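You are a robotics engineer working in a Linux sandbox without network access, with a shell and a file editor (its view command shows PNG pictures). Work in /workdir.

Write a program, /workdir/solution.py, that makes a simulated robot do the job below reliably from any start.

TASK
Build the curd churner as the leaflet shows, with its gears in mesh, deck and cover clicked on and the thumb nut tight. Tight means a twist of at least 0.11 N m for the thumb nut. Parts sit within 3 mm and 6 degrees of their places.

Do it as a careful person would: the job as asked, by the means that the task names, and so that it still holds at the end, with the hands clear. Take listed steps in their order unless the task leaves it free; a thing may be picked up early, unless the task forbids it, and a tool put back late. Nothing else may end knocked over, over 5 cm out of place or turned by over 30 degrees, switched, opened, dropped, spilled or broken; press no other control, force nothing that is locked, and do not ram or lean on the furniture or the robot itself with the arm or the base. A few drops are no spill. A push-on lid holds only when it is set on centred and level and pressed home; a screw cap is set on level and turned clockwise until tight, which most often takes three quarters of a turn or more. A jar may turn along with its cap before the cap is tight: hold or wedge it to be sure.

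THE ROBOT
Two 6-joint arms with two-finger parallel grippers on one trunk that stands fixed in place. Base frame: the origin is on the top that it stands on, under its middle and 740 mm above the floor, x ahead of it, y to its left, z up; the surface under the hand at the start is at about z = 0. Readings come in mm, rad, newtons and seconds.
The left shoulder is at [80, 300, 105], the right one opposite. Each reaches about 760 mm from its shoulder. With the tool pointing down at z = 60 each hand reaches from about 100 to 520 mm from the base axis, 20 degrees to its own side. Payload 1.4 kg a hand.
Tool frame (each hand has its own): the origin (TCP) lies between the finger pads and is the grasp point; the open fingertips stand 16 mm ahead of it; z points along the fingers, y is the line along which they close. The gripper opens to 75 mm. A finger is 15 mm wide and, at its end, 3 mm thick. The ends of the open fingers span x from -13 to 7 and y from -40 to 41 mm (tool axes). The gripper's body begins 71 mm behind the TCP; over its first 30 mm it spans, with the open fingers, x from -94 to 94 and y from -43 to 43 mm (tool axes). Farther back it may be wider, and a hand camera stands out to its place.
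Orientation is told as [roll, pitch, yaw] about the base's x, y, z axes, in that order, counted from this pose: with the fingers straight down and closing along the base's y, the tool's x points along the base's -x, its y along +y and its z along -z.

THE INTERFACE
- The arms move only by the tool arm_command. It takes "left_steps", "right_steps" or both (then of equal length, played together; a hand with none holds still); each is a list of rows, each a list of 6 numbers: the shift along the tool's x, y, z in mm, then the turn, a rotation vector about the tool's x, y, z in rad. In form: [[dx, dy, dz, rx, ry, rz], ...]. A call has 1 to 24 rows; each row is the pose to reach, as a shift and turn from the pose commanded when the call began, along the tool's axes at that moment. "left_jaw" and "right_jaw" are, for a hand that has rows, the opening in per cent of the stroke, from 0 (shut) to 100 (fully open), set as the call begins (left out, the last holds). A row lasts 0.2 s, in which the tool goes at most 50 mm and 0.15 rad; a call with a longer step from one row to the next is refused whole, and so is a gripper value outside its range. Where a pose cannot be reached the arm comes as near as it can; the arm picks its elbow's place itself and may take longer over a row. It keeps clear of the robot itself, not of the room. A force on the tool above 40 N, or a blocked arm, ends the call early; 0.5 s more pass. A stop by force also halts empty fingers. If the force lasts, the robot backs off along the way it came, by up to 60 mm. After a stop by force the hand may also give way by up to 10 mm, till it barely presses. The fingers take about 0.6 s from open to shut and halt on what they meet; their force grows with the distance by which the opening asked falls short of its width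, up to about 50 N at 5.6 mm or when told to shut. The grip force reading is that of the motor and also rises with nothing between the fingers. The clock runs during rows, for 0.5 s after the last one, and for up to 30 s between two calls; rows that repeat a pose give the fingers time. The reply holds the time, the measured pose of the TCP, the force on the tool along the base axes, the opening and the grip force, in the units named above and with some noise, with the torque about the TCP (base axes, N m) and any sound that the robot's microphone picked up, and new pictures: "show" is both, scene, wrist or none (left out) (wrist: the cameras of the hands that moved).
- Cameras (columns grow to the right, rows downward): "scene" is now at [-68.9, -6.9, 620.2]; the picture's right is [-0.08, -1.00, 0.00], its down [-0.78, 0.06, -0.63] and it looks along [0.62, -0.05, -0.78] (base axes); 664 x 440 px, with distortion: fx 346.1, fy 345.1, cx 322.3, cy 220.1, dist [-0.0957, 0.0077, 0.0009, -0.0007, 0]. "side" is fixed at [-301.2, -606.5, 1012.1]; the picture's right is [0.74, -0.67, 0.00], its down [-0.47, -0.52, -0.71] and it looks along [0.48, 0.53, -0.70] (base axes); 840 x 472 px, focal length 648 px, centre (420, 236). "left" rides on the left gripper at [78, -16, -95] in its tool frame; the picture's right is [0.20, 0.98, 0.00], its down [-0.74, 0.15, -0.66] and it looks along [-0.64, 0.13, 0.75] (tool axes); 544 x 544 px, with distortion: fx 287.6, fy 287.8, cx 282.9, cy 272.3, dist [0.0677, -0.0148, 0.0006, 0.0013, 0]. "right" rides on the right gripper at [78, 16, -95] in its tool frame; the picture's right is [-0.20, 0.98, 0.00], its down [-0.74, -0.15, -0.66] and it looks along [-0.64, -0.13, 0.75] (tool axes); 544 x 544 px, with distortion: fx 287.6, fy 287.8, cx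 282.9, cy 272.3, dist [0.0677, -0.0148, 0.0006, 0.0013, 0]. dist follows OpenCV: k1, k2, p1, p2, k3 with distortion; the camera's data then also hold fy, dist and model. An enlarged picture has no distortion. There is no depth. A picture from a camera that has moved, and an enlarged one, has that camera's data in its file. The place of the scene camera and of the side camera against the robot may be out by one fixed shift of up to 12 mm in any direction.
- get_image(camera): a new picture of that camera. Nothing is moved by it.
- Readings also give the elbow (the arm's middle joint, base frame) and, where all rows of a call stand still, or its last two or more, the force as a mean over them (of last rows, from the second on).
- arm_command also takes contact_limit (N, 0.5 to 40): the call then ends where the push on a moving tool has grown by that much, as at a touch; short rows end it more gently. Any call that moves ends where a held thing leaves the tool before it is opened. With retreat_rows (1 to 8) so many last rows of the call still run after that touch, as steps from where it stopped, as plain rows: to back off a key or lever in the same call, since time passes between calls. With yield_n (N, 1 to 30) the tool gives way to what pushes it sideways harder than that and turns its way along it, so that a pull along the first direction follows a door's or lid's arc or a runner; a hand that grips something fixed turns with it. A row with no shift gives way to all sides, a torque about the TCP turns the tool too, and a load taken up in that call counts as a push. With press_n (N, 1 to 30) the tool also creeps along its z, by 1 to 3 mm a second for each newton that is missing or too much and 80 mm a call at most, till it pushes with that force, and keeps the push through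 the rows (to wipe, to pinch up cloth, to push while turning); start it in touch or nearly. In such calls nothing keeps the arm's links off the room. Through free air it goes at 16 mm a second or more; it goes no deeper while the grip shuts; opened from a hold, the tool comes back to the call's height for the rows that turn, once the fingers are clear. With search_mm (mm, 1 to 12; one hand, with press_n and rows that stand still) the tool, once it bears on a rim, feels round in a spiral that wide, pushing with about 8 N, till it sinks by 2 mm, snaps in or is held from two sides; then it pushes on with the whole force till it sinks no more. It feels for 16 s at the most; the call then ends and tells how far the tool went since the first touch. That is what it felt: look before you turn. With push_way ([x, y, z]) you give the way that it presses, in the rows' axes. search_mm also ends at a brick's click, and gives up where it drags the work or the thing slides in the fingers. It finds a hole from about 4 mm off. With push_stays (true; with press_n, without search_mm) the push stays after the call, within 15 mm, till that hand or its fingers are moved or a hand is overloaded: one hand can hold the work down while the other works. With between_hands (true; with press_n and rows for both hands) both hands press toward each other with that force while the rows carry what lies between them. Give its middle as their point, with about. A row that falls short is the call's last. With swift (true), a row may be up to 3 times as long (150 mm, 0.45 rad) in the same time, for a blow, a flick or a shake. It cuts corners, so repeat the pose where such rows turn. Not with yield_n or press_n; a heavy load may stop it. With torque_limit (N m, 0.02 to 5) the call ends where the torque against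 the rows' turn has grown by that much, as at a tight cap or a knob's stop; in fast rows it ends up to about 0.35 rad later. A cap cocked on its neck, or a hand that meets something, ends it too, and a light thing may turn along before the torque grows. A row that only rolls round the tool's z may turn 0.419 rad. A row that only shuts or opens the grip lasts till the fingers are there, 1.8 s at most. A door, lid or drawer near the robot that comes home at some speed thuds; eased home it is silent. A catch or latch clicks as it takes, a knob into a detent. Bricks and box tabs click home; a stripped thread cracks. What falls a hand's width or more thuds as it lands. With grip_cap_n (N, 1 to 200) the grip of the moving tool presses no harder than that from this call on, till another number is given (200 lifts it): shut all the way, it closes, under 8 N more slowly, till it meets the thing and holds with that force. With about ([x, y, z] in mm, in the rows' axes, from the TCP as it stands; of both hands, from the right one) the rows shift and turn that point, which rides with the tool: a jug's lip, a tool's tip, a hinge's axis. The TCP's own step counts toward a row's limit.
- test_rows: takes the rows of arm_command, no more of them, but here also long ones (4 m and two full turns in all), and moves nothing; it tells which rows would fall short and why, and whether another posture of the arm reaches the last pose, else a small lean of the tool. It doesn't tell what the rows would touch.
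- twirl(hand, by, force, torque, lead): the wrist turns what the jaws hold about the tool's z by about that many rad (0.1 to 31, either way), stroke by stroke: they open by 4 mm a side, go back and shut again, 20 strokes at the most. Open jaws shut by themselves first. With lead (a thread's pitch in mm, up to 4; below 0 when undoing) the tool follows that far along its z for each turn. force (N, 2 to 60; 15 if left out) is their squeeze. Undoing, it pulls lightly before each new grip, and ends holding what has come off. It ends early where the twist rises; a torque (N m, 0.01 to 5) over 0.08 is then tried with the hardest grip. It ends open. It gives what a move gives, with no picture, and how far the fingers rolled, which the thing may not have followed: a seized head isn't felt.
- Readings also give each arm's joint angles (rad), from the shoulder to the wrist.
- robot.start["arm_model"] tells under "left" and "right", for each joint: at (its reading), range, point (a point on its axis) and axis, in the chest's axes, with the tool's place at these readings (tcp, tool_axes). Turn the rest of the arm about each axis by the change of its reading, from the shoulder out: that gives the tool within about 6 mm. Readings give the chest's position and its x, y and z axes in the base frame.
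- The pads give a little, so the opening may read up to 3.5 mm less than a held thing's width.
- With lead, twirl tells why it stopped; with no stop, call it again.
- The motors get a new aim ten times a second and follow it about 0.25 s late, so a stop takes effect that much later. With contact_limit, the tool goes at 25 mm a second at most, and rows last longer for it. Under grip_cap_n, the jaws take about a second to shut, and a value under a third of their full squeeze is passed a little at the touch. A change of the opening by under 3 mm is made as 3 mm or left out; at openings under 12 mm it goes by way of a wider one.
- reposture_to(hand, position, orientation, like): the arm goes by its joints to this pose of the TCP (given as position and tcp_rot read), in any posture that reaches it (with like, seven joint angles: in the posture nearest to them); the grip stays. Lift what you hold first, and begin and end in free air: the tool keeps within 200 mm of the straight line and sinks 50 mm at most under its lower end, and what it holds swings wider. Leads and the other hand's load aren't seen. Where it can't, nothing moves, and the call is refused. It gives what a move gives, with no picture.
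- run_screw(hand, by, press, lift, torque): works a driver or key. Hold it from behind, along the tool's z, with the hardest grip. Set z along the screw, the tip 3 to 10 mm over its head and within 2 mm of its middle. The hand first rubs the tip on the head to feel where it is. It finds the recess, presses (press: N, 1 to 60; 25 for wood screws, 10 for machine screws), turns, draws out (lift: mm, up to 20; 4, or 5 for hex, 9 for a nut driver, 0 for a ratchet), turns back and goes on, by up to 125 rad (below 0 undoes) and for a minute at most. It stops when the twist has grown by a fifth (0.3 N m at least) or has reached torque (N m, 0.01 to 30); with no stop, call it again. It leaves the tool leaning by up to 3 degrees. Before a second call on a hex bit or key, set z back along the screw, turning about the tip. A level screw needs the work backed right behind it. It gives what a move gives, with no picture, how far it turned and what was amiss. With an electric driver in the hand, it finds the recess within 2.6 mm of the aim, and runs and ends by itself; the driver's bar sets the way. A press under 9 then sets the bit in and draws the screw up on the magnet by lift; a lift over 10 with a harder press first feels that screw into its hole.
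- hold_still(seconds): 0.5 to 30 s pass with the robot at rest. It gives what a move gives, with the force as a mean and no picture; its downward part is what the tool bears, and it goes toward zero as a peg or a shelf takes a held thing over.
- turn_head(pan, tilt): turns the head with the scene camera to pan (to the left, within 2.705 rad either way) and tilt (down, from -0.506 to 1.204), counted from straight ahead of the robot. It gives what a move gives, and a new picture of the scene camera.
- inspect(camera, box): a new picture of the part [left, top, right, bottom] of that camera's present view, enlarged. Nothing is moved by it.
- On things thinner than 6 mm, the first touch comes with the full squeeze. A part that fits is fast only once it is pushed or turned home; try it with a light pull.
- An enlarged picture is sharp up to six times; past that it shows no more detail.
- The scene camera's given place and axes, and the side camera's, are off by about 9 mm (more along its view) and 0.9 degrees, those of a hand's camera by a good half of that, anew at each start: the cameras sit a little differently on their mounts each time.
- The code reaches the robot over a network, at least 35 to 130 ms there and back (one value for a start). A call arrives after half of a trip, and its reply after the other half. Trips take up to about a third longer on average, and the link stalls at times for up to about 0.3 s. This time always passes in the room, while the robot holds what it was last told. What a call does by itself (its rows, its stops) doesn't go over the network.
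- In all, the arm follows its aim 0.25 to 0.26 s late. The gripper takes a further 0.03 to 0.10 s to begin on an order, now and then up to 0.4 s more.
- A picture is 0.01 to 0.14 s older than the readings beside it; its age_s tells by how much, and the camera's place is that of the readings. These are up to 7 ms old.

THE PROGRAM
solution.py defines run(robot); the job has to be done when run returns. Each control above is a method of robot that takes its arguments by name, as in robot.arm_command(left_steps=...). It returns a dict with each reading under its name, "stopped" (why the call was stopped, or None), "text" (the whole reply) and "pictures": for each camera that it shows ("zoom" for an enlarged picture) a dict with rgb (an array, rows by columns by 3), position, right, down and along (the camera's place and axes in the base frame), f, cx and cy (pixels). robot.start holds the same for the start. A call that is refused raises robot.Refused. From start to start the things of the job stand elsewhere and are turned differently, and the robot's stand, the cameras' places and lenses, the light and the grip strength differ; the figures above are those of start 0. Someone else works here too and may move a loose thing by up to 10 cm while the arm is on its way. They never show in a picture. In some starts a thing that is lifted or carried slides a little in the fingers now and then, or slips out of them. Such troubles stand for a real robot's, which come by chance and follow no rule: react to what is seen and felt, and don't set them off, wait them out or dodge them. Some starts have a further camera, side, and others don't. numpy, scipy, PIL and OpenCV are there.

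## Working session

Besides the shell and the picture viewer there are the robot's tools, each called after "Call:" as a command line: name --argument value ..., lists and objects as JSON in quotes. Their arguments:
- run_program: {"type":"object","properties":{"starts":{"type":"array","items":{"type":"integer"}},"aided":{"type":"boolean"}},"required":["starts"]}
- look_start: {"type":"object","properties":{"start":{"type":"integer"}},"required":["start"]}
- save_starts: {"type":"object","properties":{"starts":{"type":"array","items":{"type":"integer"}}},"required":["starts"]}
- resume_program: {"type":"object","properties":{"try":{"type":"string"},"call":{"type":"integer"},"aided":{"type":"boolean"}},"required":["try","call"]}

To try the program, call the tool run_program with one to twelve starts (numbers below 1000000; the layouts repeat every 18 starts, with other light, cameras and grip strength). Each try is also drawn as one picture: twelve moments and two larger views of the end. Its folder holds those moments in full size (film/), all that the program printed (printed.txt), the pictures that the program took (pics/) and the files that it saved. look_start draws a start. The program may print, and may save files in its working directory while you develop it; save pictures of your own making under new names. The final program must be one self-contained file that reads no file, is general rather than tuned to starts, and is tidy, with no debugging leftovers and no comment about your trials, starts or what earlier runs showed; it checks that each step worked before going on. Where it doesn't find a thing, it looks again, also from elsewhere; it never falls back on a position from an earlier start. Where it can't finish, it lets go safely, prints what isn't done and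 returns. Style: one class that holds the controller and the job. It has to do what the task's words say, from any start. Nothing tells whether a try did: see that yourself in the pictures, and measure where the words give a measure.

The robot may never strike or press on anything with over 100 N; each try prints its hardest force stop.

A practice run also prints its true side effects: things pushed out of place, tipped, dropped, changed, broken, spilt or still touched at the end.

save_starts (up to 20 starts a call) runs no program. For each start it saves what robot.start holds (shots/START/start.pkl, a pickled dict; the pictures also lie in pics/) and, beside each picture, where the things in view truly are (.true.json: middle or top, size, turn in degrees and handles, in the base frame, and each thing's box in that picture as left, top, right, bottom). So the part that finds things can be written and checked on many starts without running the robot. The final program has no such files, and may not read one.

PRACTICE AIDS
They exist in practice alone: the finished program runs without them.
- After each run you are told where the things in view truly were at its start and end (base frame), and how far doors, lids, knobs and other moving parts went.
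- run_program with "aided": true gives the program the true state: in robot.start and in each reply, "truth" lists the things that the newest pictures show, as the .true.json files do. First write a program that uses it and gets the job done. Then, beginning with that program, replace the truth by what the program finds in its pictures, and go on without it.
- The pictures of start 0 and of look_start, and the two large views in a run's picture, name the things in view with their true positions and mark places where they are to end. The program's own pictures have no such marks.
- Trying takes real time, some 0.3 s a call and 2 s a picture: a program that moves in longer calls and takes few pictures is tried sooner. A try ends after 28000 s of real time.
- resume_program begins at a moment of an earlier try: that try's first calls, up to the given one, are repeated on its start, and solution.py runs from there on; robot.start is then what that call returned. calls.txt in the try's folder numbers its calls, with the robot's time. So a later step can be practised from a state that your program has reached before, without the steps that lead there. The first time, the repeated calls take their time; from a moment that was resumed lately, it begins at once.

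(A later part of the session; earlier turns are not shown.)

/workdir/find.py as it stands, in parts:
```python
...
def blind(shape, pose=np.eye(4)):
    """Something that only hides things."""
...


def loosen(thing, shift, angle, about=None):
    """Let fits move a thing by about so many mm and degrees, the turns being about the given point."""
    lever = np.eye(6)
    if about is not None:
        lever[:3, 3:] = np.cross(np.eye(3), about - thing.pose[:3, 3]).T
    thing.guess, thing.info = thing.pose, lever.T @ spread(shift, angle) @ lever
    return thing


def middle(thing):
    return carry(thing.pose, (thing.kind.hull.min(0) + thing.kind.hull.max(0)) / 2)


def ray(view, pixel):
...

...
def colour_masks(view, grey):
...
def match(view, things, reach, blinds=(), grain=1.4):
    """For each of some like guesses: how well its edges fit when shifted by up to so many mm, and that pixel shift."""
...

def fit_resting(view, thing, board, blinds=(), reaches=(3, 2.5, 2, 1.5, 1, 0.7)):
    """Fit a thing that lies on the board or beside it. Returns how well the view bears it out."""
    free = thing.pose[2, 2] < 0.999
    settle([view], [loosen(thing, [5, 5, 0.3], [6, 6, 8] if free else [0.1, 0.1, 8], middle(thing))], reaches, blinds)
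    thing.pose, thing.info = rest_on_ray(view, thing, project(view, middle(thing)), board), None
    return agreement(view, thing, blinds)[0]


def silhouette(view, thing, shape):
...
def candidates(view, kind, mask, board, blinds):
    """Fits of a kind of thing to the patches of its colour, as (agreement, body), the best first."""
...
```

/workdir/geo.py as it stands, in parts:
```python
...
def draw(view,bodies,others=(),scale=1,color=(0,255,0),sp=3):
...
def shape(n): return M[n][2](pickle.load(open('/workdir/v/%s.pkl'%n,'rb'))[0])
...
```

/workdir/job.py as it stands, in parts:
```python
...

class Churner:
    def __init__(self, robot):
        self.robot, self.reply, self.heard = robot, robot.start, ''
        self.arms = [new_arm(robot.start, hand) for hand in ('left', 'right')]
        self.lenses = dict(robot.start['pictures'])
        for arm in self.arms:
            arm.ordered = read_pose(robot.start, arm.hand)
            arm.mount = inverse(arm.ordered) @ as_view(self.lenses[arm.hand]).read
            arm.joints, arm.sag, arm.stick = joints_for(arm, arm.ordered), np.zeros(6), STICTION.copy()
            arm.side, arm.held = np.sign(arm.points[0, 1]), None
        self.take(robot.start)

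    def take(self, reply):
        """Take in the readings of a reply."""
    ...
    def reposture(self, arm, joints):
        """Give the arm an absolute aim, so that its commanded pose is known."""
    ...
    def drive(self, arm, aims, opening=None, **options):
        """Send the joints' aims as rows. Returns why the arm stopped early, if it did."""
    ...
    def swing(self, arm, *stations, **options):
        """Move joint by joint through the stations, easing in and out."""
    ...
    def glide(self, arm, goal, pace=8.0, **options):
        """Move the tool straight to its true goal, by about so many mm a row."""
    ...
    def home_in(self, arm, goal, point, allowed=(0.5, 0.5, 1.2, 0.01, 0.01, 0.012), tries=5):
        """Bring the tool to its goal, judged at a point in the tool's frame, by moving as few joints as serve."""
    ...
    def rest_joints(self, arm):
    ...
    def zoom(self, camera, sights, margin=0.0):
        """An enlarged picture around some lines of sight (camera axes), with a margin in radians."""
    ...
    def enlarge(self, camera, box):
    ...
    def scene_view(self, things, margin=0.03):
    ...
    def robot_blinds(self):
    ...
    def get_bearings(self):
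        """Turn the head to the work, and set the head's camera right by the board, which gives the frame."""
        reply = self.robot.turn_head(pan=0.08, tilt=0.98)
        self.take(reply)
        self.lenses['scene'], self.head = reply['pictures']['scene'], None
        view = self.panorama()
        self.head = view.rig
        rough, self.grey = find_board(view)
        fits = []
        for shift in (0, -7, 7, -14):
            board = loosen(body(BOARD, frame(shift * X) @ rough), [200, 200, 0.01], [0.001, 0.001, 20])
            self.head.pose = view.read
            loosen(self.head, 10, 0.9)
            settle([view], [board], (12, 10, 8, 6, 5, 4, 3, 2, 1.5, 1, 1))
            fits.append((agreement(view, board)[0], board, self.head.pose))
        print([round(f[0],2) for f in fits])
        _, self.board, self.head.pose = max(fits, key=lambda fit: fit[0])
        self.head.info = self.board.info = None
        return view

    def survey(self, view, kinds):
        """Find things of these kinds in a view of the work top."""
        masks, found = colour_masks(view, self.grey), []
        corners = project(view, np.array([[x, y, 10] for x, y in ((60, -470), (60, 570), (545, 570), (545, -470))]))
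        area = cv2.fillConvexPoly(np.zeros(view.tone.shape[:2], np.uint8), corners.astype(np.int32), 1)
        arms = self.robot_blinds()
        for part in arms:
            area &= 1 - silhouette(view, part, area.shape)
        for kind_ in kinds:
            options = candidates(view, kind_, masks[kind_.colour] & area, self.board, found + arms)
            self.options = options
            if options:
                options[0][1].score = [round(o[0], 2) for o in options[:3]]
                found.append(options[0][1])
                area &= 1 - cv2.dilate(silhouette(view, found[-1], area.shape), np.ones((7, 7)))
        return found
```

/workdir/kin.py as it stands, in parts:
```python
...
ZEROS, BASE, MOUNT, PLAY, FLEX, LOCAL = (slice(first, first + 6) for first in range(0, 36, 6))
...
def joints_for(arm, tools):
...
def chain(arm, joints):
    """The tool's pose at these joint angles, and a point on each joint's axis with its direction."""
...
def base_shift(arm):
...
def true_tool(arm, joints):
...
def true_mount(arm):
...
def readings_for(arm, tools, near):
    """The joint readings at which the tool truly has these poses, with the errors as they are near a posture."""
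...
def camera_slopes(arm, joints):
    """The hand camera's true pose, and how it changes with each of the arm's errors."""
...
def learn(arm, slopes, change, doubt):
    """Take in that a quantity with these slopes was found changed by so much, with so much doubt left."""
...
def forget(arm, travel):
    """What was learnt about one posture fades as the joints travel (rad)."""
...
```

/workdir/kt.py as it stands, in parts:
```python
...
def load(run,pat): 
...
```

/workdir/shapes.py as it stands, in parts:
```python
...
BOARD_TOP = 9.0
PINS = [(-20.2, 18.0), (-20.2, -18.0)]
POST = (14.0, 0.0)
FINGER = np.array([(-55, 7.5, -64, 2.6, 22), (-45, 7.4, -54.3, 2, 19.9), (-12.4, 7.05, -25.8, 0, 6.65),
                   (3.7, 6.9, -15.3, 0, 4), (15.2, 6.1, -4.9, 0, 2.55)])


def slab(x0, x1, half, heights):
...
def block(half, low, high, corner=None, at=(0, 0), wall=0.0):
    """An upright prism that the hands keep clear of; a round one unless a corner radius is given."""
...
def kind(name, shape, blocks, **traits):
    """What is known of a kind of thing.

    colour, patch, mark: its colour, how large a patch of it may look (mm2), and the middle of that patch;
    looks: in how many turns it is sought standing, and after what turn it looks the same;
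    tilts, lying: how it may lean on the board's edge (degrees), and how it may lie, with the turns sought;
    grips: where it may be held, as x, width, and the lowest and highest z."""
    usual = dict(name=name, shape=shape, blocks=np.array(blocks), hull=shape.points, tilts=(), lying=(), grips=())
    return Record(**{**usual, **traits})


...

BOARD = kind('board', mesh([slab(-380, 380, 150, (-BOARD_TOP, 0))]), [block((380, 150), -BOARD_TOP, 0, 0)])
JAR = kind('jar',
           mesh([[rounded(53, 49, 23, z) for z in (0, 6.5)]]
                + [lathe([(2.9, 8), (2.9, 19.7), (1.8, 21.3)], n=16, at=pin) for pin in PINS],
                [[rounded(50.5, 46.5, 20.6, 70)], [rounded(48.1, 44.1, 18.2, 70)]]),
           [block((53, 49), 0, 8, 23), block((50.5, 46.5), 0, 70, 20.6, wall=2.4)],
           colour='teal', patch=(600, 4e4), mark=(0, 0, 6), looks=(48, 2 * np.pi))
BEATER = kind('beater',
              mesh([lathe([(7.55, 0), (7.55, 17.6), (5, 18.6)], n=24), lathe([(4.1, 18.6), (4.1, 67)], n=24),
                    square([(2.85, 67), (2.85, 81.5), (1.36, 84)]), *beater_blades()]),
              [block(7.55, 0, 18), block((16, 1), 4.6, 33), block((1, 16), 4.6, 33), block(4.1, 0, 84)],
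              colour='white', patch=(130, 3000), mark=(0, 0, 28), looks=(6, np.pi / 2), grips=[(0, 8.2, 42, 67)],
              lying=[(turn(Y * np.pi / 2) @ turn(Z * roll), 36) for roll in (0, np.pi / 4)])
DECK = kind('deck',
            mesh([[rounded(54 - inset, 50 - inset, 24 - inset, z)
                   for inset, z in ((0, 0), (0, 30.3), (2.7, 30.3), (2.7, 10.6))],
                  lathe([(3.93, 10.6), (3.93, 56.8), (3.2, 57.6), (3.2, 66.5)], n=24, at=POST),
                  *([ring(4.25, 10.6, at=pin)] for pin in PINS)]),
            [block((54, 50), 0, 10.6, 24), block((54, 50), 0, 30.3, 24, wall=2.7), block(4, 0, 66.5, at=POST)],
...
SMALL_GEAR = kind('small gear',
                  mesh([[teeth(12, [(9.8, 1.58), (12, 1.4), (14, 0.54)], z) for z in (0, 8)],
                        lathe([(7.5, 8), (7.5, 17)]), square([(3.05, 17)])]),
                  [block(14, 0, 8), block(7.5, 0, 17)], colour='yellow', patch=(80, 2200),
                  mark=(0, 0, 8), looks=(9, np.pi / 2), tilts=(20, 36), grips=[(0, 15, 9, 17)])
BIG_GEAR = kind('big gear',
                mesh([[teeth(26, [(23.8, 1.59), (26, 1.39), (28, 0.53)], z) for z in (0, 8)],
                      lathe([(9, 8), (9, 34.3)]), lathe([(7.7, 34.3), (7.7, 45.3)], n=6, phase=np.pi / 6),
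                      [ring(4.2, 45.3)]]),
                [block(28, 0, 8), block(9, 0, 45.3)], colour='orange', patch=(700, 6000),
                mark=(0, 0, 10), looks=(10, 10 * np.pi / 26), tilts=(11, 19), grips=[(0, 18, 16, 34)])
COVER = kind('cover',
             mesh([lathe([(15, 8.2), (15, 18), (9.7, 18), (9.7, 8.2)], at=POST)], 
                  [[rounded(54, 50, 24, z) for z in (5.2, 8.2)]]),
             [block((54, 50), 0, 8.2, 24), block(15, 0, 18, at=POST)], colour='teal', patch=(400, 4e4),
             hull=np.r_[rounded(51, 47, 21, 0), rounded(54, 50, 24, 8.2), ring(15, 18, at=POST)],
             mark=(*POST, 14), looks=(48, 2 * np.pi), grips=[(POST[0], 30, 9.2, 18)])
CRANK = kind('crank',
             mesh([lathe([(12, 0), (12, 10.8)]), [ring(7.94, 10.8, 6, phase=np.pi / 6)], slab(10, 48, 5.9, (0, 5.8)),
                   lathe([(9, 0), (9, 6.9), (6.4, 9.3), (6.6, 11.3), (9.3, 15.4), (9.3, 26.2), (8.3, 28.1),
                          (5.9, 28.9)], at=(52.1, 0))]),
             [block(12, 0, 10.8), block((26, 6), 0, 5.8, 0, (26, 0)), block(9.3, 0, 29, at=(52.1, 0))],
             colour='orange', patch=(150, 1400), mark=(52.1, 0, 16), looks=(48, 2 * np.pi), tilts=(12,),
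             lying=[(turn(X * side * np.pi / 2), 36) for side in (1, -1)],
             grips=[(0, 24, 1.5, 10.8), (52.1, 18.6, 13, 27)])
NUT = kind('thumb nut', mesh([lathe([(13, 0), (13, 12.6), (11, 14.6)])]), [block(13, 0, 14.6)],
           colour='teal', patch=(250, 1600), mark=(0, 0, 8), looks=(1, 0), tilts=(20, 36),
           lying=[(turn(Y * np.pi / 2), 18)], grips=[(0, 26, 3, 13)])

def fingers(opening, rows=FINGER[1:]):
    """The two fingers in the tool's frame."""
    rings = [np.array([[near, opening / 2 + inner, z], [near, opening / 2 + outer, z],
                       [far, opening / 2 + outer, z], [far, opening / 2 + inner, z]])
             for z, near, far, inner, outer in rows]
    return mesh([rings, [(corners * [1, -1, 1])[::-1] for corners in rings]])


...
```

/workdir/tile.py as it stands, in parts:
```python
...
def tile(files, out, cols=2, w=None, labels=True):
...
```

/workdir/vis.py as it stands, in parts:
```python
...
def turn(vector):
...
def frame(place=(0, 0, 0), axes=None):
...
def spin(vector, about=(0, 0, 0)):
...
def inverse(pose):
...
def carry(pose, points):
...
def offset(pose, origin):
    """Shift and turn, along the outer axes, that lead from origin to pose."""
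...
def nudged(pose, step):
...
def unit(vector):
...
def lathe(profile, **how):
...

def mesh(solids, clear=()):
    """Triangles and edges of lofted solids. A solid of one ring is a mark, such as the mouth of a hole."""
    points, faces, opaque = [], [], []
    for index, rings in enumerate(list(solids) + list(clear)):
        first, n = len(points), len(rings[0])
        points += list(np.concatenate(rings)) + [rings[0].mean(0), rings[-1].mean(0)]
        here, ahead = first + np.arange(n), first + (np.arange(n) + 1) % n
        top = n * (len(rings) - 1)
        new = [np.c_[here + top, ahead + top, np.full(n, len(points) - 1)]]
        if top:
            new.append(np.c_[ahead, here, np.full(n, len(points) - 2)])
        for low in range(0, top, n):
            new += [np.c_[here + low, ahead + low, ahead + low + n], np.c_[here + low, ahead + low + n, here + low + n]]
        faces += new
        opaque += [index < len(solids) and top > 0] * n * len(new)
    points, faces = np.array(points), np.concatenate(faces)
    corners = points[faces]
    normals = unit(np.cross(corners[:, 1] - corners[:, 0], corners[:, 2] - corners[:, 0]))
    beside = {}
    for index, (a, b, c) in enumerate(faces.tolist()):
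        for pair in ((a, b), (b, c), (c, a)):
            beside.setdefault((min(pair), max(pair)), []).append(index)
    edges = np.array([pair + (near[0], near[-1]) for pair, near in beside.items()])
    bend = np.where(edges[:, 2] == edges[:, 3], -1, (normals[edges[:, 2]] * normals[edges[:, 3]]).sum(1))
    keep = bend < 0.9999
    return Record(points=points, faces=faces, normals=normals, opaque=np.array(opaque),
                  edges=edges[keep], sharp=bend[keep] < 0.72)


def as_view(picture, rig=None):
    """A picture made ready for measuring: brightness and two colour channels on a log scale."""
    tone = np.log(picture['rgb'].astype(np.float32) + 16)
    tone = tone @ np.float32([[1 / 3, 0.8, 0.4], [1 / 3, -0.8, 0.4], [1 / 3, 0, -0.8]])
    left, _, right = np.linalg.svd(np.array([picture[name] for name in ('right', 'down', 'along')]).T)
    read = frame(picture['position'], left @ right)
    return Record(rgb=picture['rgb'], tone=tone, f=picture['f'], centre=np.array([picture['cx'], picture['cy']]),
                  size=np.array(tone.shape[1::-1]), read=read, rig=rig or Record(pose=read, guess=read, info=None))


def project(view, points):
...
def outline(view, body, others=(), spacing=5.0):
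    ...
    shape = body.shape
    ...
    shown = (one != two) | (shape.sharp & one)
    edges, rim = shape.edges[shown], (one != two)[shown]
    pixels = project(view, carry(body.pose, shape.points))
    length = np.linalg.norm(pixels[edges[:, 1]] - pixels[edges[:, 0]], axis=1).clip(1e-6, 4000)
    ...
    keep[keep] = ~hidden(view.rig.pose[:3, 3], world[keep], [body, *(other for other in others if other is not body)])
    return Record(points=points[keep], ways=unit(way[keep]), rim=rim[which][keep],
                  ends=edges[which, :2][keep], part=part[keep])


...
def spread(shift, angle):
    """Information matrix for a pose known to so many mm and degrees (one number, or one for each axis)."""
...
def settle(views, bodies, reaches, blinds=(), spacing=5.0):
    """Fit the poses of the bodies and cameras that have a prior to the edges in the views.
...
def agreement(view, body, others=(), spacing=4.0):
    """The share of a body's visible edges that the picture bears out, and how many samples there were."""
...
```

```bash
cd /workdir && python - <<'E'
s=open('vis.py').read()
s=s.replace('''def as_view(picture''','''def merged(bodies, origin):
    """One mesh out of the bodies' meshes, in the frame of the given pose."""
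    points, faces, normals, edges = [], [], [], []
    for body in bodies:
        pose, first_point, first_face = inverse(origin) @ body.pose, sum(map(len, points)), sum(map(len, faces))
        points.append(carry(pose, body.shape.points))
        faces.append(body.shape.faces + first_point)
        normals.append(body.shape.normals @ pose[:3, :3].T)
        edges.append(body.shape.edges + [first_point, first_point, first_face, first_face])
    points, faces, normals, edges, opaque, sharp = map(np.concatenate, (
        points, faces, normals, edges, [body.shape.opaque for body in bodies], [body.shape.sharp for body in bodies]))
    return Record(points=points, faces=faces, normals=normals, opaque=opaque, edges=edges, sharp=sharp)


def as_view(picture''')
s=s.replace('''def mesh(solids, clear=()):''','''def mesh(solids, clear=(), crease=0.72):''').replace("sharp=bend[keep] < 0.72","sharp=bend[keep] < crease")
s=s.replace('''    edges, rim = shape.edges[shown], (one != two)[shown]
''','''    edges = shape.edges[shown]
''').replace('''    return Record(points=points[keep], ways=unit(way[keep]), rim=rim[which][keep],
                  ends=edges[which, :2][keep], part=part[keep])''','''    return Record(points=points[keep], ways=unit(way[keep]))''')
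open('vis.py','w').write(s)

s=open('shapes.py').read()
s=s.replace("POST = (14.0, 0.0)\n","POST = (14.0, 0.0)\nPEGS = [(-205.1, -85.2), (-130.2, -85.2)]\nTIP = 15.6\n")
s=s.replace("""BOARD = kind('board', mesh([slab(-380, 380, 150, (-BOARD_TOP, 0))]), [block((380, 150), -BOARD_TOP, 0, 0)])
""","""def obstacle(*blocks):
    return Record(blocks=np.array(blocks), shape=None)


BOARD = kind('board', mesh([slab(-380, 380, 150, (-BOARD_TOP, 0))]),
             [block((380, 150), -50, 0, 0), block(2000, -50, -BOARD_TOP, 0)])
PEG = kind('peg', mesh([lathe([(3, 0), (3, 14)], n=16)]), [block(3, 0, 14)])
BACKDROP = obstacle(block((400, 50), 0, 350, 0, (0, 50)))
STOCK = obstacle(*(block(200, -BOARD_TOP, 90, 0, (600 * side, 370)) for side in (1, -1)))
FOOT = obstacle(block(48, 0, 150), block((42, 112), 0, 20, 0))
TRUNK = obstacle(block(70, 0, 700, at=(-50, 0)))
""")
s=s.replace("return mesh([rings, [(corners * [1, -1, 1])[::-1] for corners in rings]])","return mesh([rings, [(corners * [1, -1, 1])[::-1] for corners in rings]], crease=-2)")
open('shapes.py','w').write(s)

s=open('find.py').read()
old=s[s.index("def loosen("):s.index("def middle(")]
new='''def loosen(thing, shift, angle, about=None):
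    """Let fits move a thing by about so many mm and degrees, along and about the axes of a given frame."""
    lever = np.eye(6)
    if about is not None:
        lever[:3, 3:] = np.cross(np.eye(3), about[:3, 3] - thing.pose[:3, 3]).T
        lever = np.kron(np.eye(2), about[:3, :3].T) @ lever
    thing.guess, thing.info = thing.pose, lever.T @ spread(shift, angle) @ lever
    return thing


'''
s=s.replace(old,new)
s=s.replace("[0.1, 0.1, 8], middle(thing))], reaches, blinds)","[0.1, 0.1, 8], frame(middle(thing)))], reaches, blinds)")
s=s.replace('''def fit_resting(''','''def best_match(view, thing, poses, reach, blinds, grain=1.4):
    """Of some poses of a thing, the one that fits best, shifted across the line of sight to where it does."""
    guesses = [Record(**{**vars(thing), 'pose': pose}) for pose in poses]
    results = match(view, guesses, reach, blinds, grain)
    index = int(np.argmax([score for score, _ in results]))
    eye, centre = view.rig.pose[:3, 3], middle(guesses[index])
    sight = ray(view, project(view, centre) + results[index][1])
    return spin(np.cross(unit(centre - eye), sight), eye) @ poses[index]


def fit_resting(''')
open('find.py','w').write(s)
E
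cat > plan.py <<'E'
from find import *

DOWN = np.diag([-1.0, 1.0, -1.0])
LEANS = np.radians([-60, -54, -48, -40, -30, -20, -10, 0, 5, 10, 15, 20, 25, 32, 40, 48, 54, 60])


def pointing(place, yaw=0.0, lean=0.0):
    """A tool pose with the fingers down, leaning away from the camera's side, then turned about the vertical."""
    return frame(place, turn(Z * yaw) @ turn(-Y * lean) @ DOWN)


def raised(pose, height):
    return frame(Z * height) @ pose


def tilt_of(pose):
    return np.arccos(np.clip(pose[2, 2], -1, 1))


def yaw_of(pose):
    return np.arctan2(pose[1, 0] - pose[0, 1], pose[0, 0] + pose[1, 1])


def wrapped(angle, period=2 * np.pi):
    return (angle + period / 2) % period - period / 2


def eased(arm, tool):
    """The same place of the tool, leaning outward as far as the wrist's pitch needs."""
    across = unit(np.cross(tool[:3, 3] - arm.points[0], Z))
    for _ in range(6):
        pitch = readings_for(arm, tool, arm.joints)[3]
        excess = 0.1 if np.isnan(pitch) else pitch - (arm.limits[1, 3] - 0.1)
        if excess < 0.01:
            break
        tool = spin(0.7 * excess * across, tool[:3, 3]) @ tool
    return tool


def hand_balls(arm, opening):
    """Balls (x, y, z, radius) that fill a hand, in the tool's frame."""
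    balls = [(x, y, -72, 24) for x in (-76, -40, -4) for y in (-28, 0, 28)]
    balls += [(-44, 0, -120, 50), (-44, 0, -180, 50), (35, 0, -115, 30), (*arm.mount[:3, 3] + [4, 0, -4], 30)]
    for z in (14.2, 9, 3, -4, -12, -22, -34, -47):
        near, far, inner, outer = (np.interp(z, FINGER[:, 0], column) for column in FINGER[:, 1:].T)
        radius = (outer - inner) / 2
        balls += [(x, side * (opening / 2 + inner + radius), z, radius)
                  for x in np.linspace(far + radius, near - radius, 4) for side in (1, -1)]
    return np.array(balls)


def gaps(points, things):
    """How far each point is from the nearest of the things; gaps over 40 mm may be given as that."""
    least = np.full(points.shape[:-1], 40.0)
    for thing in things:
        x, y, z = np.moveaxis(carry(inverse(thing.pose), points), -1, 0)
        for at_x, at_y, half_x, half_y, corner, low, high, wall in thing.kind.blocks:
            along, across = np.abs(x - at_x) - half_x + corner, np.abs(y - at_y) - half_y + corner
            flat = np.hypot(np.maximum(along, 0), np.maximum(across, 0)) + np.minimum(np.maximum(along, across), 0)
            flat = np.abs(flat - corner + wall / 2) - wall / 2 if wall else flat - corner
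            tall = np.maximum(low - z, z - high)
            gap = np.hypot(np.maximum(flat, 0), np.maximum(tall, 0)) + np.minimum(np.maximum(flat, tall), 0)
            least = np.minimum(least, gap + np.maximum(gap - 60, 0) * 0)
    return least


def clearance(tools, balls, things):
    """For each pose of the tool, the least gap between its balls and the things."""
    centres = balls[:, :3] @ tools[:, :3, :3].transpose(0, 2, 1) + tools[:, None, :3, 3]
    return (gaps(centres, things) - balls[:, 3]).min(1)


def grips_of(thing):
    """The ways to hold a thing: the tool's poses in its frame, the width held, the point held, and a cost."""
    rows, level = [], np.arctan2(thing.pose[2, 1], thing.pose[2, 0])
    for rank, (x, width, low, high) in enumerate(thing.kind.grips):
        for lean in LEANS:
            dip, half = 5.5 * abs(np.sin(lean)), min(high - low, 26) / 2
            for depth in {np.clip((half - dip) / np.cos(lean), 3, most) for most in (14, 7)}:
                pinch = np.array([x, 0, max(high - half, low + dip + depth * np.cos(lean))])
                rows += [(pointing(pinch, level + yaw, lean) @ frame(Z * (depth - TIP)), width, pinch,
                          2 * rank + 0.1 * (half - depth) + 1.5 * lean ** 2) for yaw in np.arange(24) * np.pi / 12]
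    return Record(**dict(zip(('poses', 'widths', 'pinches', 'costs'), map(np.array, zip(*rows)))))


def strain(arm, tools):
    """A cost for how near these poses bring the arm to its limits; infinite where it can't take them."""
    joints = readings_for(arm, tools, arm.joints)
    room = np.minimum(joints - arm.limits[0], arm.limits[1] - joints)
    reach = np.linalg.norm(tools[..., :2, 3] - arm.points[0, :2], axis=-1)
    cost = (25 * (np.maximum(0.25 - room, 0) ** 2).sum(-1) + 0.1 * joints[..., 5] ** 2 + 0.5 * joints[..., 4] ** 2
            + (np.maximum(reach - 330, 0) / 130) ** 2 + (np.maximum(200 - reach, 0) / 70) ** 2)
    return np.where((room > 0.06).all(-1), cost, np.inf)


def burden(arm, tools, openings, things, close, so_far):
    """Add to some costs the strain of these poses and their nearness to things; the close ones may be nearer."""
    cost = so_far + strain(arm, tools)
    for opening in np.unique(openings):
        chosen = np.isfinite(cost) & (openings == opening)
        balls = hand_balls(arm, opening)
        gap = np.minimum(clearance(tools[chosen], balls, things), 3 * clearance(tools[chosen], balls, close) + 3)
        cost[chosen] += np.where(gap > 2, 12 / np.clip(gap, 1, 15), np.inf)
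    return cost
E
sed -i 's/least = np.minimum(least, gap + np.maximum(gap - 60, 0) \* 0)/least = np.minimum(least, gap)/; s/np.full(points.shape\[:-1\], 40.0)/np.full(points.shape[:-1], 200.0)/; s/; gaps over 40 mm may be given as that//' plan.py
python - <<'E'
import pickle
d=pickle.load(open('/workdir/shots/0/start.pkl','rb')); print([k for k in d]); print(d['arm_model']['left']['range']); print(d['text'][:600])
E
```

```text
['stopped', 'text', 't', 'left_position', 'left_tcp_rot', 'left_contact_force', 'left_wrist_torque', 'left_opening', 'left_grasp_force', 'left_joint angles', 'left_elbow', 'right_position', 'right_tcp_rot', 'right_contact_force', 'right_wrist_torque', 'right_opening', 'right_grasp_force', 'right_joint angles', 'right_elbow', 'chest position', 'chest axes', 'head pan, tilt', 'pictures', 'arm_model']
[[-2.58309, 3.01942], [-1.53589, 2.05949], [0.0, 0.0], [0.03491, 3.05433], [-1.53589, 1.53589], [0.03491, 3.10669], [-2.05949, 2.05949]]
t: 0.0
left_position: [395.4, 295.8, 113.0]
left_tcp_rot: [-0.005, 0.021, 0.005]
left_contact_force: [-0.5, -0.1, -0.1]
left_wrist_torque: [0.0, -0.01, -0.01]
left_opening: 75.0
left_grasp_force: 0.0
left_joint angles: [0.009, 0.44, 0.0, 1.337, 1.386, 1.566, 0.012]
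left_elbow: [192.9, 299.0, 344.0]
right_position: [397.0, -295.5, 119.0]
right_tcp_rot: [0.005, 0.035, -0.002]
right_contact_force: [0.9, 0.3, -0.1]
right_wrist_torque: [0.04, -0.03, 0.0]
right_opening: 75.0
right_grasp_force: 0.1
right_joint angles: [0.009, 0.461, 0.0, 1.285, 1.429, 1.566, 0.01]
right_elbow: [198.1, -299.0, 340.9]
```

```bash
cd /workdir && sed -i 's/0.5 \* joints\[..., 4\] \*\* 2/0.5 * np.cos(joints[..., 4]) ** 2/' plan.py && python - <<'E'
s=open('shapes.py').read()
s=s.replace("tilts=(), lying=(), grips=())","tilts=(), lying=(), grips=(),\n                 aliases=(), drop=0)")
s=s.replace("looks=(9, np.pi / 2), tilts=(20, 36), grips=[(0, 15, 9, 17)])","looks=(9, np.pi / 2), tilts=(20, 36), grips=[(0, 15, 9, 17)],\n                  aliases=np.radians([-30, 30]), drop=24)")
s=s.replace("tilts=(11, 19), grips=[(0, 18, 16, 34)])","tilts=(11, 19), grips=[(0, 18, 16, 34)],\n                aliases=np.r_[-6:0, 1:7] * np.pi / 13, drop=12)")
s=s.replace("grips=[(0, 24, 1.5, 10.8), (52.1, 18.6, 13, 27)])","grips=[(0, 24, 1.5, 10.8), (52.1, 18.6, 13, 27)], drop=24)")
s=s.replace("grips=[(0, 26, 3, 13)])","grips=[(0, 26, 3, 13)], drop=24)")
open('shapes.py','w').write(s)

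s=open('job.py').read()
head='''from plan import *

STIFFNESS = np.array([80, 80, 80, 10, 10, 10.0])
STICTION = np.array([0.0055, 0.011, 0.008, 0.007, 0.0055, 0.0065])
FINE = (2.5, 2, 1.5, 1, 0.8, 0.6, 0.5, 0.4, 0.4)


def step(kind, place, over, gates, push, yaw=0.0, turns=1):
    """A step of the leaflet, in the jar's frame.

    over: the height above its seat at which the part is free to move sideways; gates: the heights at which it
    has to find its way onto something; push: the force that seats it; yaw, turns: how it may be turned."""
    return Record(kind=kind, place=place, over=over, gates=gates, push=push, part=None,
                  yaws=np.radians(yaw) + np.arange(turns) * 2 * np.pi / turns)


def leaflet():
    return [step(BEATER, (*PINS[0], 8), 68, [13.5], 3, 17.24, 12), step(BEATER, (*PINS[1], 8), 68, [13.5], 3, 12.76, 12),
            step(DECK, (0, 0, 62), 36, [22, 8], 20),
            step(SMALL_GEAR, (*PINS[0], 75), 24, [17], 3, 17.24, 12), step(SMALL_GEAR, (*PINS[1], 75), 24, [17], 3, 12.76, 12),
            step(BIG_GEAR, (*POST, 72.8), 62, [55.7, 10], 3, 0, 26),
            step(COVER, (0, 0, 87.1), 48, [26, 5], 20),
            step(CRANK, (*POST, 107.3), 28, [11], 4),
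            step(NUT, (*POST, 118.8), 17, [9.7], 3, 0, 24)]


class Trouble(Exception):
    """A step did not work."""


def read_pose(reply, hand):
    return frame(reply[hand + '_position'], Rotation.from_euler('xyz', reply[hand + '_tcp_rot']).as_matrix() @ DOWN)


'''
core=s[s.index("class Churner:"):s.index("    def survey(")]
core=core.replace("        print([round(f[0],2) for f in fits])\n","")
core=core.replace("        self.take(robot.start)\n","        self.steps, self.loose, self.jar = leaflet(), [], None\n        self.take(robot.start)\n")
core=core.replace("""        self.head.info = self.board.info = None
        return view
""","""        self.head.info = self.board.info = None
        self.pegs = [body(PEG, self.board.pose @ frame((*peg, 0))) for peg in PEGS]
        return view
""")
tail='''    def survey(self, view, kinds, known=()):
        """Find things of these kinds in a view of the work top."""
        masks, found = colour_masks(view, self.grey), []
        corners = project(view, np.array([[x, y, 10] for x, y in ((60, -470), (60, 570), (545, 570), (545, -470))]))
        area = cv2.fillConvexPoly(np.zeros(view.tone.shape[:2], np.uint8), corners.astype(np.int32), 1)
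        blinds = self.robot_blinds() + list(known)
        for part in blinds:
            area &= 1 - cv2.dilate(silhouette(view, part, area.shape), np.ones((7, 7)))
        for sought in kinds:
            options = candidates(view, sought, masks[sought.colour] & area, self.board, found + blinds)
            if options and options[0][0] > 0.5:
                found.append(options[0][1])
                area &= 1 - cv2.dilate(silhouette(view, found[-1], area.shape), np.ones((7, 7)))
        return found

    def mounted(self):
        return [step.part for step in self.steps if step.part is not None]

    def things(self, *but):
        return [thing for thing in [self.jar, *self.mounted(), *self.loose, *self.pegs]
                if not any(thing is other for other in but)]

    def obstacles(self, *but):
        room = [body(STOCK, self.board.pose), body(TRUNK, frame()),
                body(BACKDROP, self.board.pose @ frame((0, 160, -BOARD_TOP), turn(-X * 0.5)))]
        return self.things(*but) + room + [body(FOOT, base_shift(arm) @ frame(arm.points[0] * [1, 1, 0])) for arm in self.arms]

    def hand_view(self, arm, thing, rig):
        points = carry(inverse(rig.pose) @ thing.pose, thing.kind.hull)
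        doubt = 0 if rig.info is None else np.trace(np.linalg.inv(rig.info)[3:, 3:]) ** 0.5
        return as_view(self.zoom(arm.hand, points, 0.05 + 2 * doubt), rig)

    def hand_rig(self, arm):
        """The hand's camera, as loose as the arm's errors are in doubt."""
        forget(arm, 0.05)
        camera, slopes = camera_slopes(arm, arm.joints)
        return Record(pose=camera, guess=camera, info=np.linalg.inv(slopes @ arm.doubt @ slopes.T), slopes=slopes)

    def find_fingers(self, arm):
        """Learn how the hand's camera sits on the hand from where it sees the fingertips."""
        mount, slopes = true_mount(arm), np.eye(len(arm.errors))[MOUNT]
        rig = Record(pose=mount, guess=mount, info=np.linalg.inv(arm.doubt[MOUNT, MOUNT]))
        tips = body(kind('fingers', fingers(arm.opening), []), frame())
        view = as_view(self.zoom(arm.hand, carry(inverse(mount), fingers(arm.opening, FINGER[2:]).points), 0.08), rig)
        rig.pose = inverse(best_match(view, tips, [tips.pose], 10, (), 0.8)) @ mount
        settle([view], [tips], FINE)
        self.show(view, [tips], 'fingers', offset(rig.pose, mount) * [1, 1, 1, 57, 57, 57])  # dev
        learn(arm, slopes, offset(rig.pose, mount), rig.doubt)

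    def find_arm(self, arm):
        """Learn an arm's errors from where its camera sees everything on the board."""
        shape = merged([self.board, *self.things()], self.jar.pose)
        world, rig = body(kind('world', shape, []), self.jar.pose), self.hand_rig(arm)
        view = as_view(self.enlarge(arm.hand, [0, 0, *self.lenses[arm.hand]['rgb'].shape[1::-1]]), rig)
        sigma = np.linalg.cholesky(np.linalg.inv(rig.info))
        draws = np.random.default_rng(0).normal(size=(24, 6)) @ sigma.T
        poses = [rig.guess @ inverse(nudged(rig.guess, draw)) @ world.pose for draw in [np.zeros(6), *draws]]
        hand = blind(fingers(arm.opening, FINGER), self.tool(arm))
        rig.pose = world.pose @ inverse(best_match(view, world, poses, 25, [hand], 3)) @ rig.pose
        for reaches in ((10, 8, 6, 5, 4, 3), FINE):
            hand.pose = rig.pose @ inverse(true_mount(arm))
            settle([view], [loosen(world, 0.7, 0.15)], reaches, [hand]) if reaches is FINE else settle([view], [world], reaches, [hand])
        self.show(view, [world], 'world', offset(rig.pose, rig.guess) * [1, 1, 1, 57, 57, 57], [hand])  # dev
        learn(arm, rig.slopes, offset(rig.pose, rig.guess), rig.doubt)

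    def get_ready(self):
        """Clear the view, find everything, and learn how each arm differs from its readings."""
        for arm in self.arms:
            up = joints_for(arm, pointing([380, 300 * arm.side, 175], 0, 0.3))
            self.reposture(arm, up)
            for opening in (60, 24):
                self.drive(arm, [up] * 4, opening=opening)
                self.find_fingers(arm)
            self.swing(arm, self.rest_joints(arm))
        found = self.survey(self.get_bearings(), [DECK, JAR, BIG_GEAR, CRANK, COVER, NUT, SMALL_GEAR, SMALL_GEAR, BEATER, BEATER])
        self.jar = next(thing for thing in found if thing.kind is JAR)
        self.loose = [thing for thing in found if thing is not self.jar]
        for arm in self.arms:
            way = self.jar.pose[:3, 3] - arm.points[0]
            for height, yaw, lean in ((190, 0, 0.3), (160, 0.7, 0.4), (160, -0.7, 0.4)):
                place = self.jar.pose[:3, 3] - 25 * unit(way * [1, 1, 0]) + height * Z
                tool = eased(arm, pointing(place, np.arctan2(way[1], way[0]) + yaw, lean))
                self.swing(arm, readings_for(arm, tool, arm.joints))
                self.find_arm(arm)
            self.park(arm)

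    def look(self, arm, thing, parts=(), reach=8):
        """Measure a resting thing, made of the given parts, from the head and a hand, and learn the arm's errors."""
        others, rig, before = self.things(thing, *parts), self.hand_rig(arm), thing.pose
        flat = tilt_of(before) < 0.03
        loosen(thing, [3, 3, 0.2 if flat else 1.5], [0.1, 0.1, 4] if flat else 5, frame(middle(thing)))
        turned = [spin(Z * angle, middle(thing)) for angle in (0, -0.06, 0.06)]
        scene, blinds = self.scene_view([thing]), others + self.robot_blinds()
        if agreement(scene, thing, blinds)[0] < 0.45:
            thing.pose = best_match(scene, thing, [pose @ before for pose in turned], reach, blinds)
        settle([scene], [thing], FINE, blinds)
        share, count = agreement(scene, thing, blinds)
        views = [scene] if share > 0.4 and count > 25 else []
        thing.pose = thing.pose if views else before
        view = self.hand_view(arm, thing, rig)
        seen = best_match(view, thing, [pose @ thing.pose for pose in turned], reach, blinds, 0.8)
        rig.pose = thing.pose @ inverse(seen) @ rig.pose
        settle(views + [view], [thing], FINE, blinds)
        if len(thing.kind.aliases):
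            aliases = [body(thing.kind, thing.pose @ spin(Z * angle)) for angle in (0, *thing.kind.aliases)]
            change = inverse(thing.pose) @ max(aliases, key=lambda alias: agreement(view, alias, blinds)[0]).pose
            thing.pose, thing.guess = thing.pose @ change, thing.guess @ change
            settle(views + [view], [thing], FINE[3:], blinds)
        thing.info, share = None, agreement(view, thing, blinds)[0]
        self.show(view, [thing], 'look', np.r_[offset(rig.pose, rig.guess) * [1, 1, 1, 57, 57, 57], offset(thing.pose, before) * [1, 1, 1, 57, 57, 57]], blinds, scene)  # dev
        if share < 0.3:
            thing.pose = before
            raise Trouble('the %s is not where it was' % thing.kind.name)
        learn(arm, rig.slopes, offset(rig.pose, rig.guess), rig.doubt)

    def assembly(self):
        """The jar and what is clicked onto it, as one thing; and its parts."""
        parts = [self.jar] + [part for part in self.mounted() if part.kind in (DECK, COVER)]
        return body(kind('churner', merged(parts, self.jar.pose), []), self.jar.pose), parts

    def look_at_jar(self, arm):
        whole, parts = self.assembly()
        if arm.held is not None:
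            arm.held.pose = self.tool(arm) @ arm.grip
        self.look(arm, whole, parts)
        change = whole.pose @ inverse(self.jar.pose)
        for part in [self.jar, *self.mounted()]:
            part.pose = change @ part.pose

    def check_grip(self, arm, with_head=False):
        """Measure how the held thing sits between the fingers."""
        thing, tool = arm.held, self.tool(arm)
        if arm.opening < arm.width - 5:
            arm.held = None
            raise Trouble('the %s is not in the hand' % thing.kind.name)
        pinch = carry(arm.grip, arm.pinch)
        centred = frame(-pinch[1] * Y) @ spin(np.cross(arm.grip[:3, 2], unit(arm.grip[:3, 2] * [1, 0, 1])), pinch) @ arm.grip
        thing.pose = tool @ centred
        site = frame(carry(thing.pose, arm.pinch), np.c_[np.cross(tool[:3, 1], thing.pose[:3, 2]), tool[:3, 1], thing.pose[:3, 2]])
        loosen(thing, [2, 0.25, 2], [0.5, 4, 5], site)
        blinds = self.things(thing) + self.robot_blinds()
        view = self.hand_view(arm, thing, Record(pose=tool @ true_mount(arm), info=None))
        scene = self.scene_view([thing]) if with_head else None
        poses = [site @ spin(Y * angle) @ inverse(site) @ thing.pose for angle in (0, -0.06, 0.06, -0.12, 0.12)]
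        thing.pose = best_match(view, thing, poses, 6, blinds, 0.6)
        settle([view], [thing], FINE, blinds)
        if with_head:
            settle([view, scene], [thing], FINE[2:], blinds)
        thing.info, share = None, agreement(view, thing, blinds)[0]
        self.show(view, [thing], 'grip', offset(inverse(tool) @ thing.pose, arm.grip) * [1, 1, 1, 57, 57, 57], blinds, scene)  # dev
        if share < 0.3:
            raise Trouble('the %s is not seen in the hand' % thing.kind.name)
        arm.grip = inverse(tool) @ thing.pose

    def travel(self, arm, goal, opening=None):
        """Go up as far as needed, across, and down to a goal."""
        start, balls = self.tool(arm), hand_balls(arm, max(arm.opening, opening or 0))
        if arm.held is not None:
            hull = arm.held.kind.hull
            hull = carry(arm.grip, hull[::len(hull) // 80 + 1])
            balls = np.r_[balls, np.c_[hull, np.ones(len(hull))]]
        things = self.obstacles(arm.held) + [self.board]
        for height in np.arange(min(start[2, 3], goal[2, 3]), 300, 10):
            tops = [eased(arm, raised(pose, max(0, height - pose[2, 3]))) for pose in (start, goal)]
            ends = readings_for(arm, np.array(tops), arm.joints)
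            if np.isnan(ends).any():
                continue
            path = np.linspace(*ends, int(np.abs(ends[1] - ends[0]).max() / 0.04) + 2)
            if clearance(np.array([true_tool(arm, joints) for joints in path]), balls, things).min() > 14:
                break
        else:
            raise Trouble('no clear way for the %s hand' % arm.hand)
        if tops[0][2, 3] > start[2, 3]:
            self.glide(arm, tops[0], 12)
        self.swing(arm, ends[1], opening=opening)
        if tops[1][2, 3] > goal[2, 3]:
            self.glide(arm, eased(arm, goal), 10)

    def park(self, arm):
        if np.abs(arm.joints - self.rest_joints(arm)).max() > 0.1:
            self.travel(arm, true_tool(arm, self.rest_joints(arm)))

    def jaws(self, arm, opening):
        self.drive(arm, [joints_for(arm, arm.ordered)] * 4, opening=opening)

    def press(self, arm, force, point):
        """Push straight down through a point with so many newtons, and ease off again."""
        _, points, axes = chain(arm, arm.joints)
        lever = carry(inverse(base_shift(arm)), point) - points
        give = -force * 1e-3 * np.cross(axes, lever)[:, 2] / STIFFNESS
        give += arm.stick * np.clip(give / arm.stick, -1, 1)
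        rest = arm.joints + arm.sag
        self.drive(arm, [rest + give * part for part in (0.2, 0.4, 0.6, 0.8, 1, 1)])
        self.note('press', force, self.reply[arm.hand + '_contact_force'], self.reply['text'].split('\\n')[-1][:80])  # dev
        self.drive(arm, [arm.joints + arm.sag + give * part for part in (0.6, 0.3, 0.1)])

    def carries(self, thing, goals, costs, lift, most=None):
        """For each goal, the best way to carry a thing there in one go; the best of them first."""
        grips, others, best = grips_of(thing), self.obstacles(thing.original if hasattr(thing, 'original') else thing), {}
        for arm in self.arms:
            picks = thing.pose @ grips.poses
            cost = burden(arm, picks, grips.widths + 16, others, [thing, self.board], grips.costs + 3 * (1 + picks[:, 2, 2]))
            kept = np.argsort(cost)[:np.isfinite(cost).sum()][:most]
            if not len(kept):
                continue
            places = goals[:, None] @ grips.poses[kept]
            total = cost[kept] + np.reshape(costs, (-1, 1)) + strain(arm, raised(places, lift))
            total = burden(arm, places.reshape(-1, 4, 4), np.tile(grips.widths[kept] + 8, len(goals)), others, [self.board],
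                           total.ravel()).reshape(total.shape)
            for index, row in enumerate(total):
                if row.min() < (best[index].cost if index in best else np.inf):
                    grip = kept[row.argmin()]
                    best[index] = Record(cost=row.min(), arm=arm, thing=thing, goal=goals[index], final=False,
                                         grip=grips.poses[grip], width=grips.widths[grip], pinch=grips.pinches[grip])
        return sorted(best.values(), key=lambda option: option.cost)

    def seats(self, step):
        """The poses that a part may have in its seat, and what speaks against each."""
        yaws, costs = step.yaws, np.zeros(len(step.yaws))
        if step.kind is SMALL_GEAR:
            beater = next(other.part for other in self.steps if other.place[:2] == step.place[:2])
            costs = 30 * np.abs(wrapped(yaws - yaw_of(inverse(self.jar.pose) @ beater.pose), np.pi / 2))
        if step.kind is BIG_GEAR:
            costs = 4 * np.abs(wrapped(yaws, np.pi / 3))
        return np.array([self.jar.pose @ frame(step.place, turn(Z * yaw)) for yaw in yaws]), costs

    def plan(self, thing, step):
        options = self.carries(thing, *self.seats(step), step.over)
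        if not options:
            raise Trouble('no way to carry the %s' % thing.kind.name)
        options[0].final = True
        return options[0]

    def above(self, tool, thing):
        """The tool raised till its fingertips are well clear of a thing."""
        top = carry(thing.pose, thing.kind.hull)[:, 2].max()
        return raised(tool, max(20, top + 14 - carry(tool, fingers(40).points)[:, 2].min()))

    def pick(self, plan):
        arm, thing = plan.arm, plan.thing
        self.travel(arm, self.above(thing.pose @ plan.grip, thing), plan.width + 16)
        self.look(arm, thing)
        self.glide(arm, eased(arm, self.above(thing.pose @ plan.grip, thing)))
        self.glide(arm, raised(thing.pose @ plan.grip, 4))
        self.look(arm, thing)
        self.home_in(arm, thing.pose @ plan.grip, carry(inverse(plan.grip), plan.pinch), (0.8, 0.8, 0.8, 0.02, 0.02, 0.03))
        self.jaws(arm, 0)
        self.note('gripped', arm.opening, plan.width)  # dev
        arm.held, arm.grip, arm.width, arm.pinch = thing, inverse(self.tool(arm)) @ thing.pose, plan.width, plan.pinch
        self.glide(arm, eased(arm, raised(self.tool(arm), 20)))
        self.check_grip(arm)

    def release(self, arm):
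        thing = arm.held
        thing.pose, arm.held = self.tool(arm) @ arm.grip, None
        self.jaws(arm, arm.width + 8)
        self.glide(arm, eased(arm, self.above(self.tool(arm), thing)))

    def insert(self, arm, step):
        """Bring the held part into its seat."""
        goals, costs = self.seats(step)
        tools = goals @ inverse(arm.grip)
        costs = burden(arm, tools, np.full(len(tools), arm.width + 8), self.obstacles(arm.held), [self.board],
                       costs + strain(arm, raised(tools, step.over)))
        if not np.isfinite(costs.min()):
            raise Trouble('the %s cannot be brought in as it is held' % step.kind.name)
        seat = inverse(self.jar.pose) @ goals[costs.argmin()]

        def at(height):
            return raised(self.jar.pose @ seat, height) @ inverse(arm.grip)

        def height():
            self.note('off', offset(self.tool(arm) @ arm.grip, self.jar.pose @ seat) * [1, 1, 1, 57, 57, 57])  # dev
            return (self.tool(arm) @ arm.grip)[2, 3] - (self.jar.pose @ seat)[2, 3]

        def line_up(level):
            self.glide(arm, at(level + 2))
            for _ in range(3):
                self.look_at_jar(arm)
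                self.check_grip(arm, True)
                before = arm.joints
                self.home_in(arm, at(level), arm.grip[:3, 3])
                height()  # dev
                if np.abs(arm.joints - before).max() < 0.008:
                    break

        self.travel(arm, at(step.over + 4))
        if step.over > step.gates[0] + 15:
            self.look_at_jar(arm)
            self.check_grip(arm, True)
            self.glide(arm, at(step.over))
        for attempt in range(3):
            line_up(step.gates[0] + 2.5)
            for gate in step.gates:
                self.glide(arm, at(max(gate - 7, -1)), 2.5, free=False)
                if height() > gate - 3:
                    break
            else:
                self.glide(arm, at(-1), 2.5, free=False)
                height()  # dev
                self.press(arm, step.push, (self.tool(arm) @ arm.grip)[:3, 3])
                if height() < 3:
                    step.part = arm.held
                    self.loose = [thing for thing in self.loose if thing is not arm.held]
                    self.release(arm)
                    step.part.pose = self.jar.pose @ seat
                    return
        raise Trouble('the %s does not go in' % step.kind.name)

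    def build(self):
        self.get_ready()
        for step in self.steps:
            plan = min((self.plan(thing, step) for thing in self.loose if thing.kind is step.kind), key=lambda plan: plan.cost)
            self.note('STEP', step.kind.name, plan.arm.hand, plan.cost, np.degrees(tilt_of(plan.grip @ spin(X * np.pi))))  # dev
            for arm in self.arms:
                if arm is not plan.arm:
                    self.park(arm)
            self.pick(plan)
            self.insert(plan.arm, step)
            self.look_at_jar(plan.arm)
            self.look(plan.arm, body(step.kind, step.part.pose), [step.part]) if step.kind in (DECK, COVER) else None
'''
open('job.py','w').write(head+core+tail)
E
cat > harness.py <<'E'
# dev harness: logging, overlays, state snapshots
import time,pickle,traceback
from job import *
from geo import draw
np.set_printoptions(precision=1,suppress=True,linewidth=200)
class Spy:
    def __init__(s,robot): s.rb=robot; s.start=robot.start; s.Refused=robot.Refused; s.n=0
    def __getattr__(s,name):
        f=getattr(s.rb,name)
        def g(**k):
            s.n+=1; return f(**k)
        return g
def fmt(a):
    if isinstance(a,(float,np.floating)): return '%.2f'%a
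    if isinstance(a,(np.ndarray,list,tuple)): return '['+' '.join('%.1f'%x for x in np.ravel(a))+']'
    return str(a)
class Dev(Churner):
    k=0
    def note(s,*a): open('log.txt','a').write('#%d t%.0f '%(s.robot.n,s.reply['t'])+' '.join(fmt(x) for x in a)+'\n')
    def show(s,view,bodies,tag,info,blinds=(),scene=None):
        s.k+=1; o=[]; ims=[]
        for v in (view,scene):
            if v is None: continue
            v.rgb=np.asarray(v.rgb).astype(np.uint8); o.append('%.2f/%d'%agreement(v,bodies[0],blinds)); im=draw(v,bodies,blinds,sp=5)
            ims.append(np.pad(im,((0,max(0,544-im.shape[0])),(0,0),(0,0)))[:544])
        cv2.imwrite('o%03d_%s.jpg'%(s.k,tag),np.hstack(ims),[1,92]); s.note('o%03d'%s.k,tag,bodies[0].kind.name,*o,info)
def go(robot,body=lambda s:s.build()):
    s=Dev(Spy(robot)); t=time.time()
    try: body(s)
    except Exception: s.note(traceback.format_exc()); print(traceback.format_exc()[-400:])
    print('calls',s.robot.n,'real %.0f'%(time.time()-t))
E
cat > solution.py <<'E'
import sys; sys.path.insert(0,'/workdir')
from harness import *
def run(robot): go(robot)
E
python -c "import solution"
```

```text
(no output)
```

Call:
run_program --starts '[0]'

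```text
start 0: the program ran to its end; ended at 151 s after 90 calls; force stops 0; side effects: ch beater0 is still touched; picture: runs/012_start0/film.png
truly, at the start (base frame, mm): churner beater middle [257.0, 190.0, 51.0], turned 103.0 degrees; small gear middle [216.0, -131.0, 14.0], turned -146.0 degrees; churner beater middle [276.0, 260.0, 51.0], turned 71.0 degrees; small gear middle [210.0, -4.0, 9.0], turned -151.0 degrees; big gear middle [308.0, -275.0, 32.0], turned -134.0 degrees; churner crank middle [295.0, 344.0, 24.0], turned 93.0 degrees; gear deck middle [464.0, 263.0, 43.0], turned 75.0 degrees; gear cover middle [378.0, -132.0, 18.0], turned -174.0 degrees; thumb nut middle [423.0, -295.0, 17.0], turned -177.0 degrees; churner jar middle [345.0, 40.0, 44.0], turned -90.0 degrees; churner work board middle [375.0, 40.0, 12.0], turned -90.0 degrees; purple stock tumbler middle [680.0, -425.0, 45.0], turned 90.0 degrees; blue stock tumbler middle [585.0, 575.0, 45.0], turned 90.0 degrees; churner leaflet middle [652.0, -38.0, 133.0], turned -90.0 degrees; red stock tumbler middle [675.0, -510.0, 45.0], turned 90.0 degrees; yellow stock tumbler middle [685.0, 505.0, 45.0], turned 90.0 degrees
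truly, at the end (base frame, mm): churner beater middle [364.0, 61.0, 58.0], turned 47.0 degrees; small gear middle [216.0, -131.0, 14.0], turned -145.0 degrees; churner beater middle [276.0, 260.0, 51.0], turned 71.0 degrees; small gear middle [210.0, -4.0, 9.0], turned -151.0 degrees; big gear middle [308.0, -275.0, 32.0], turned -134.0 degrees; churner crank middle [295.0, 344.0, 24.0], turned 93.0 degrees; gear deck middle [464.0, 263.0, 43.0], turned 75.0 degrees; gear cover middle [378.0, -132.0, 18.0], turned -174.0 degrees; thumb nut middle [423.0, -295.0, 17.0], turned -177.0 degrees; churner jar middle [345.0, 40.0, 44.0], turned -90.0 degrees; churner work board middle [375.0, 40.0, 12.0], turned -90.0 degrees; churner leaflet middle [652.0, -38.0, 133.0], turned -90.0 degrees
r/vis.py", line 14, in rotvec
    return Rotation.from_matrix(matrix[:3, :3]).as_rotvec()
           ~~~~~~~~~~~~~~~~~~~~^^^^^^^^^^^^^^^^
  File "scipy/spatial/transform/_rotation.pyx", line 1143, in scipy.spatial.transform._rotation.Rotation.from_matrix
ValueError: Non-positive determinant (left-handed or null coordinate frame) in rotation matrix 0: [[ 0. -0.  0.]
 [-0.  0. -0.]
 [ 0. -0.  0.]].

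calls 90 real 109
```

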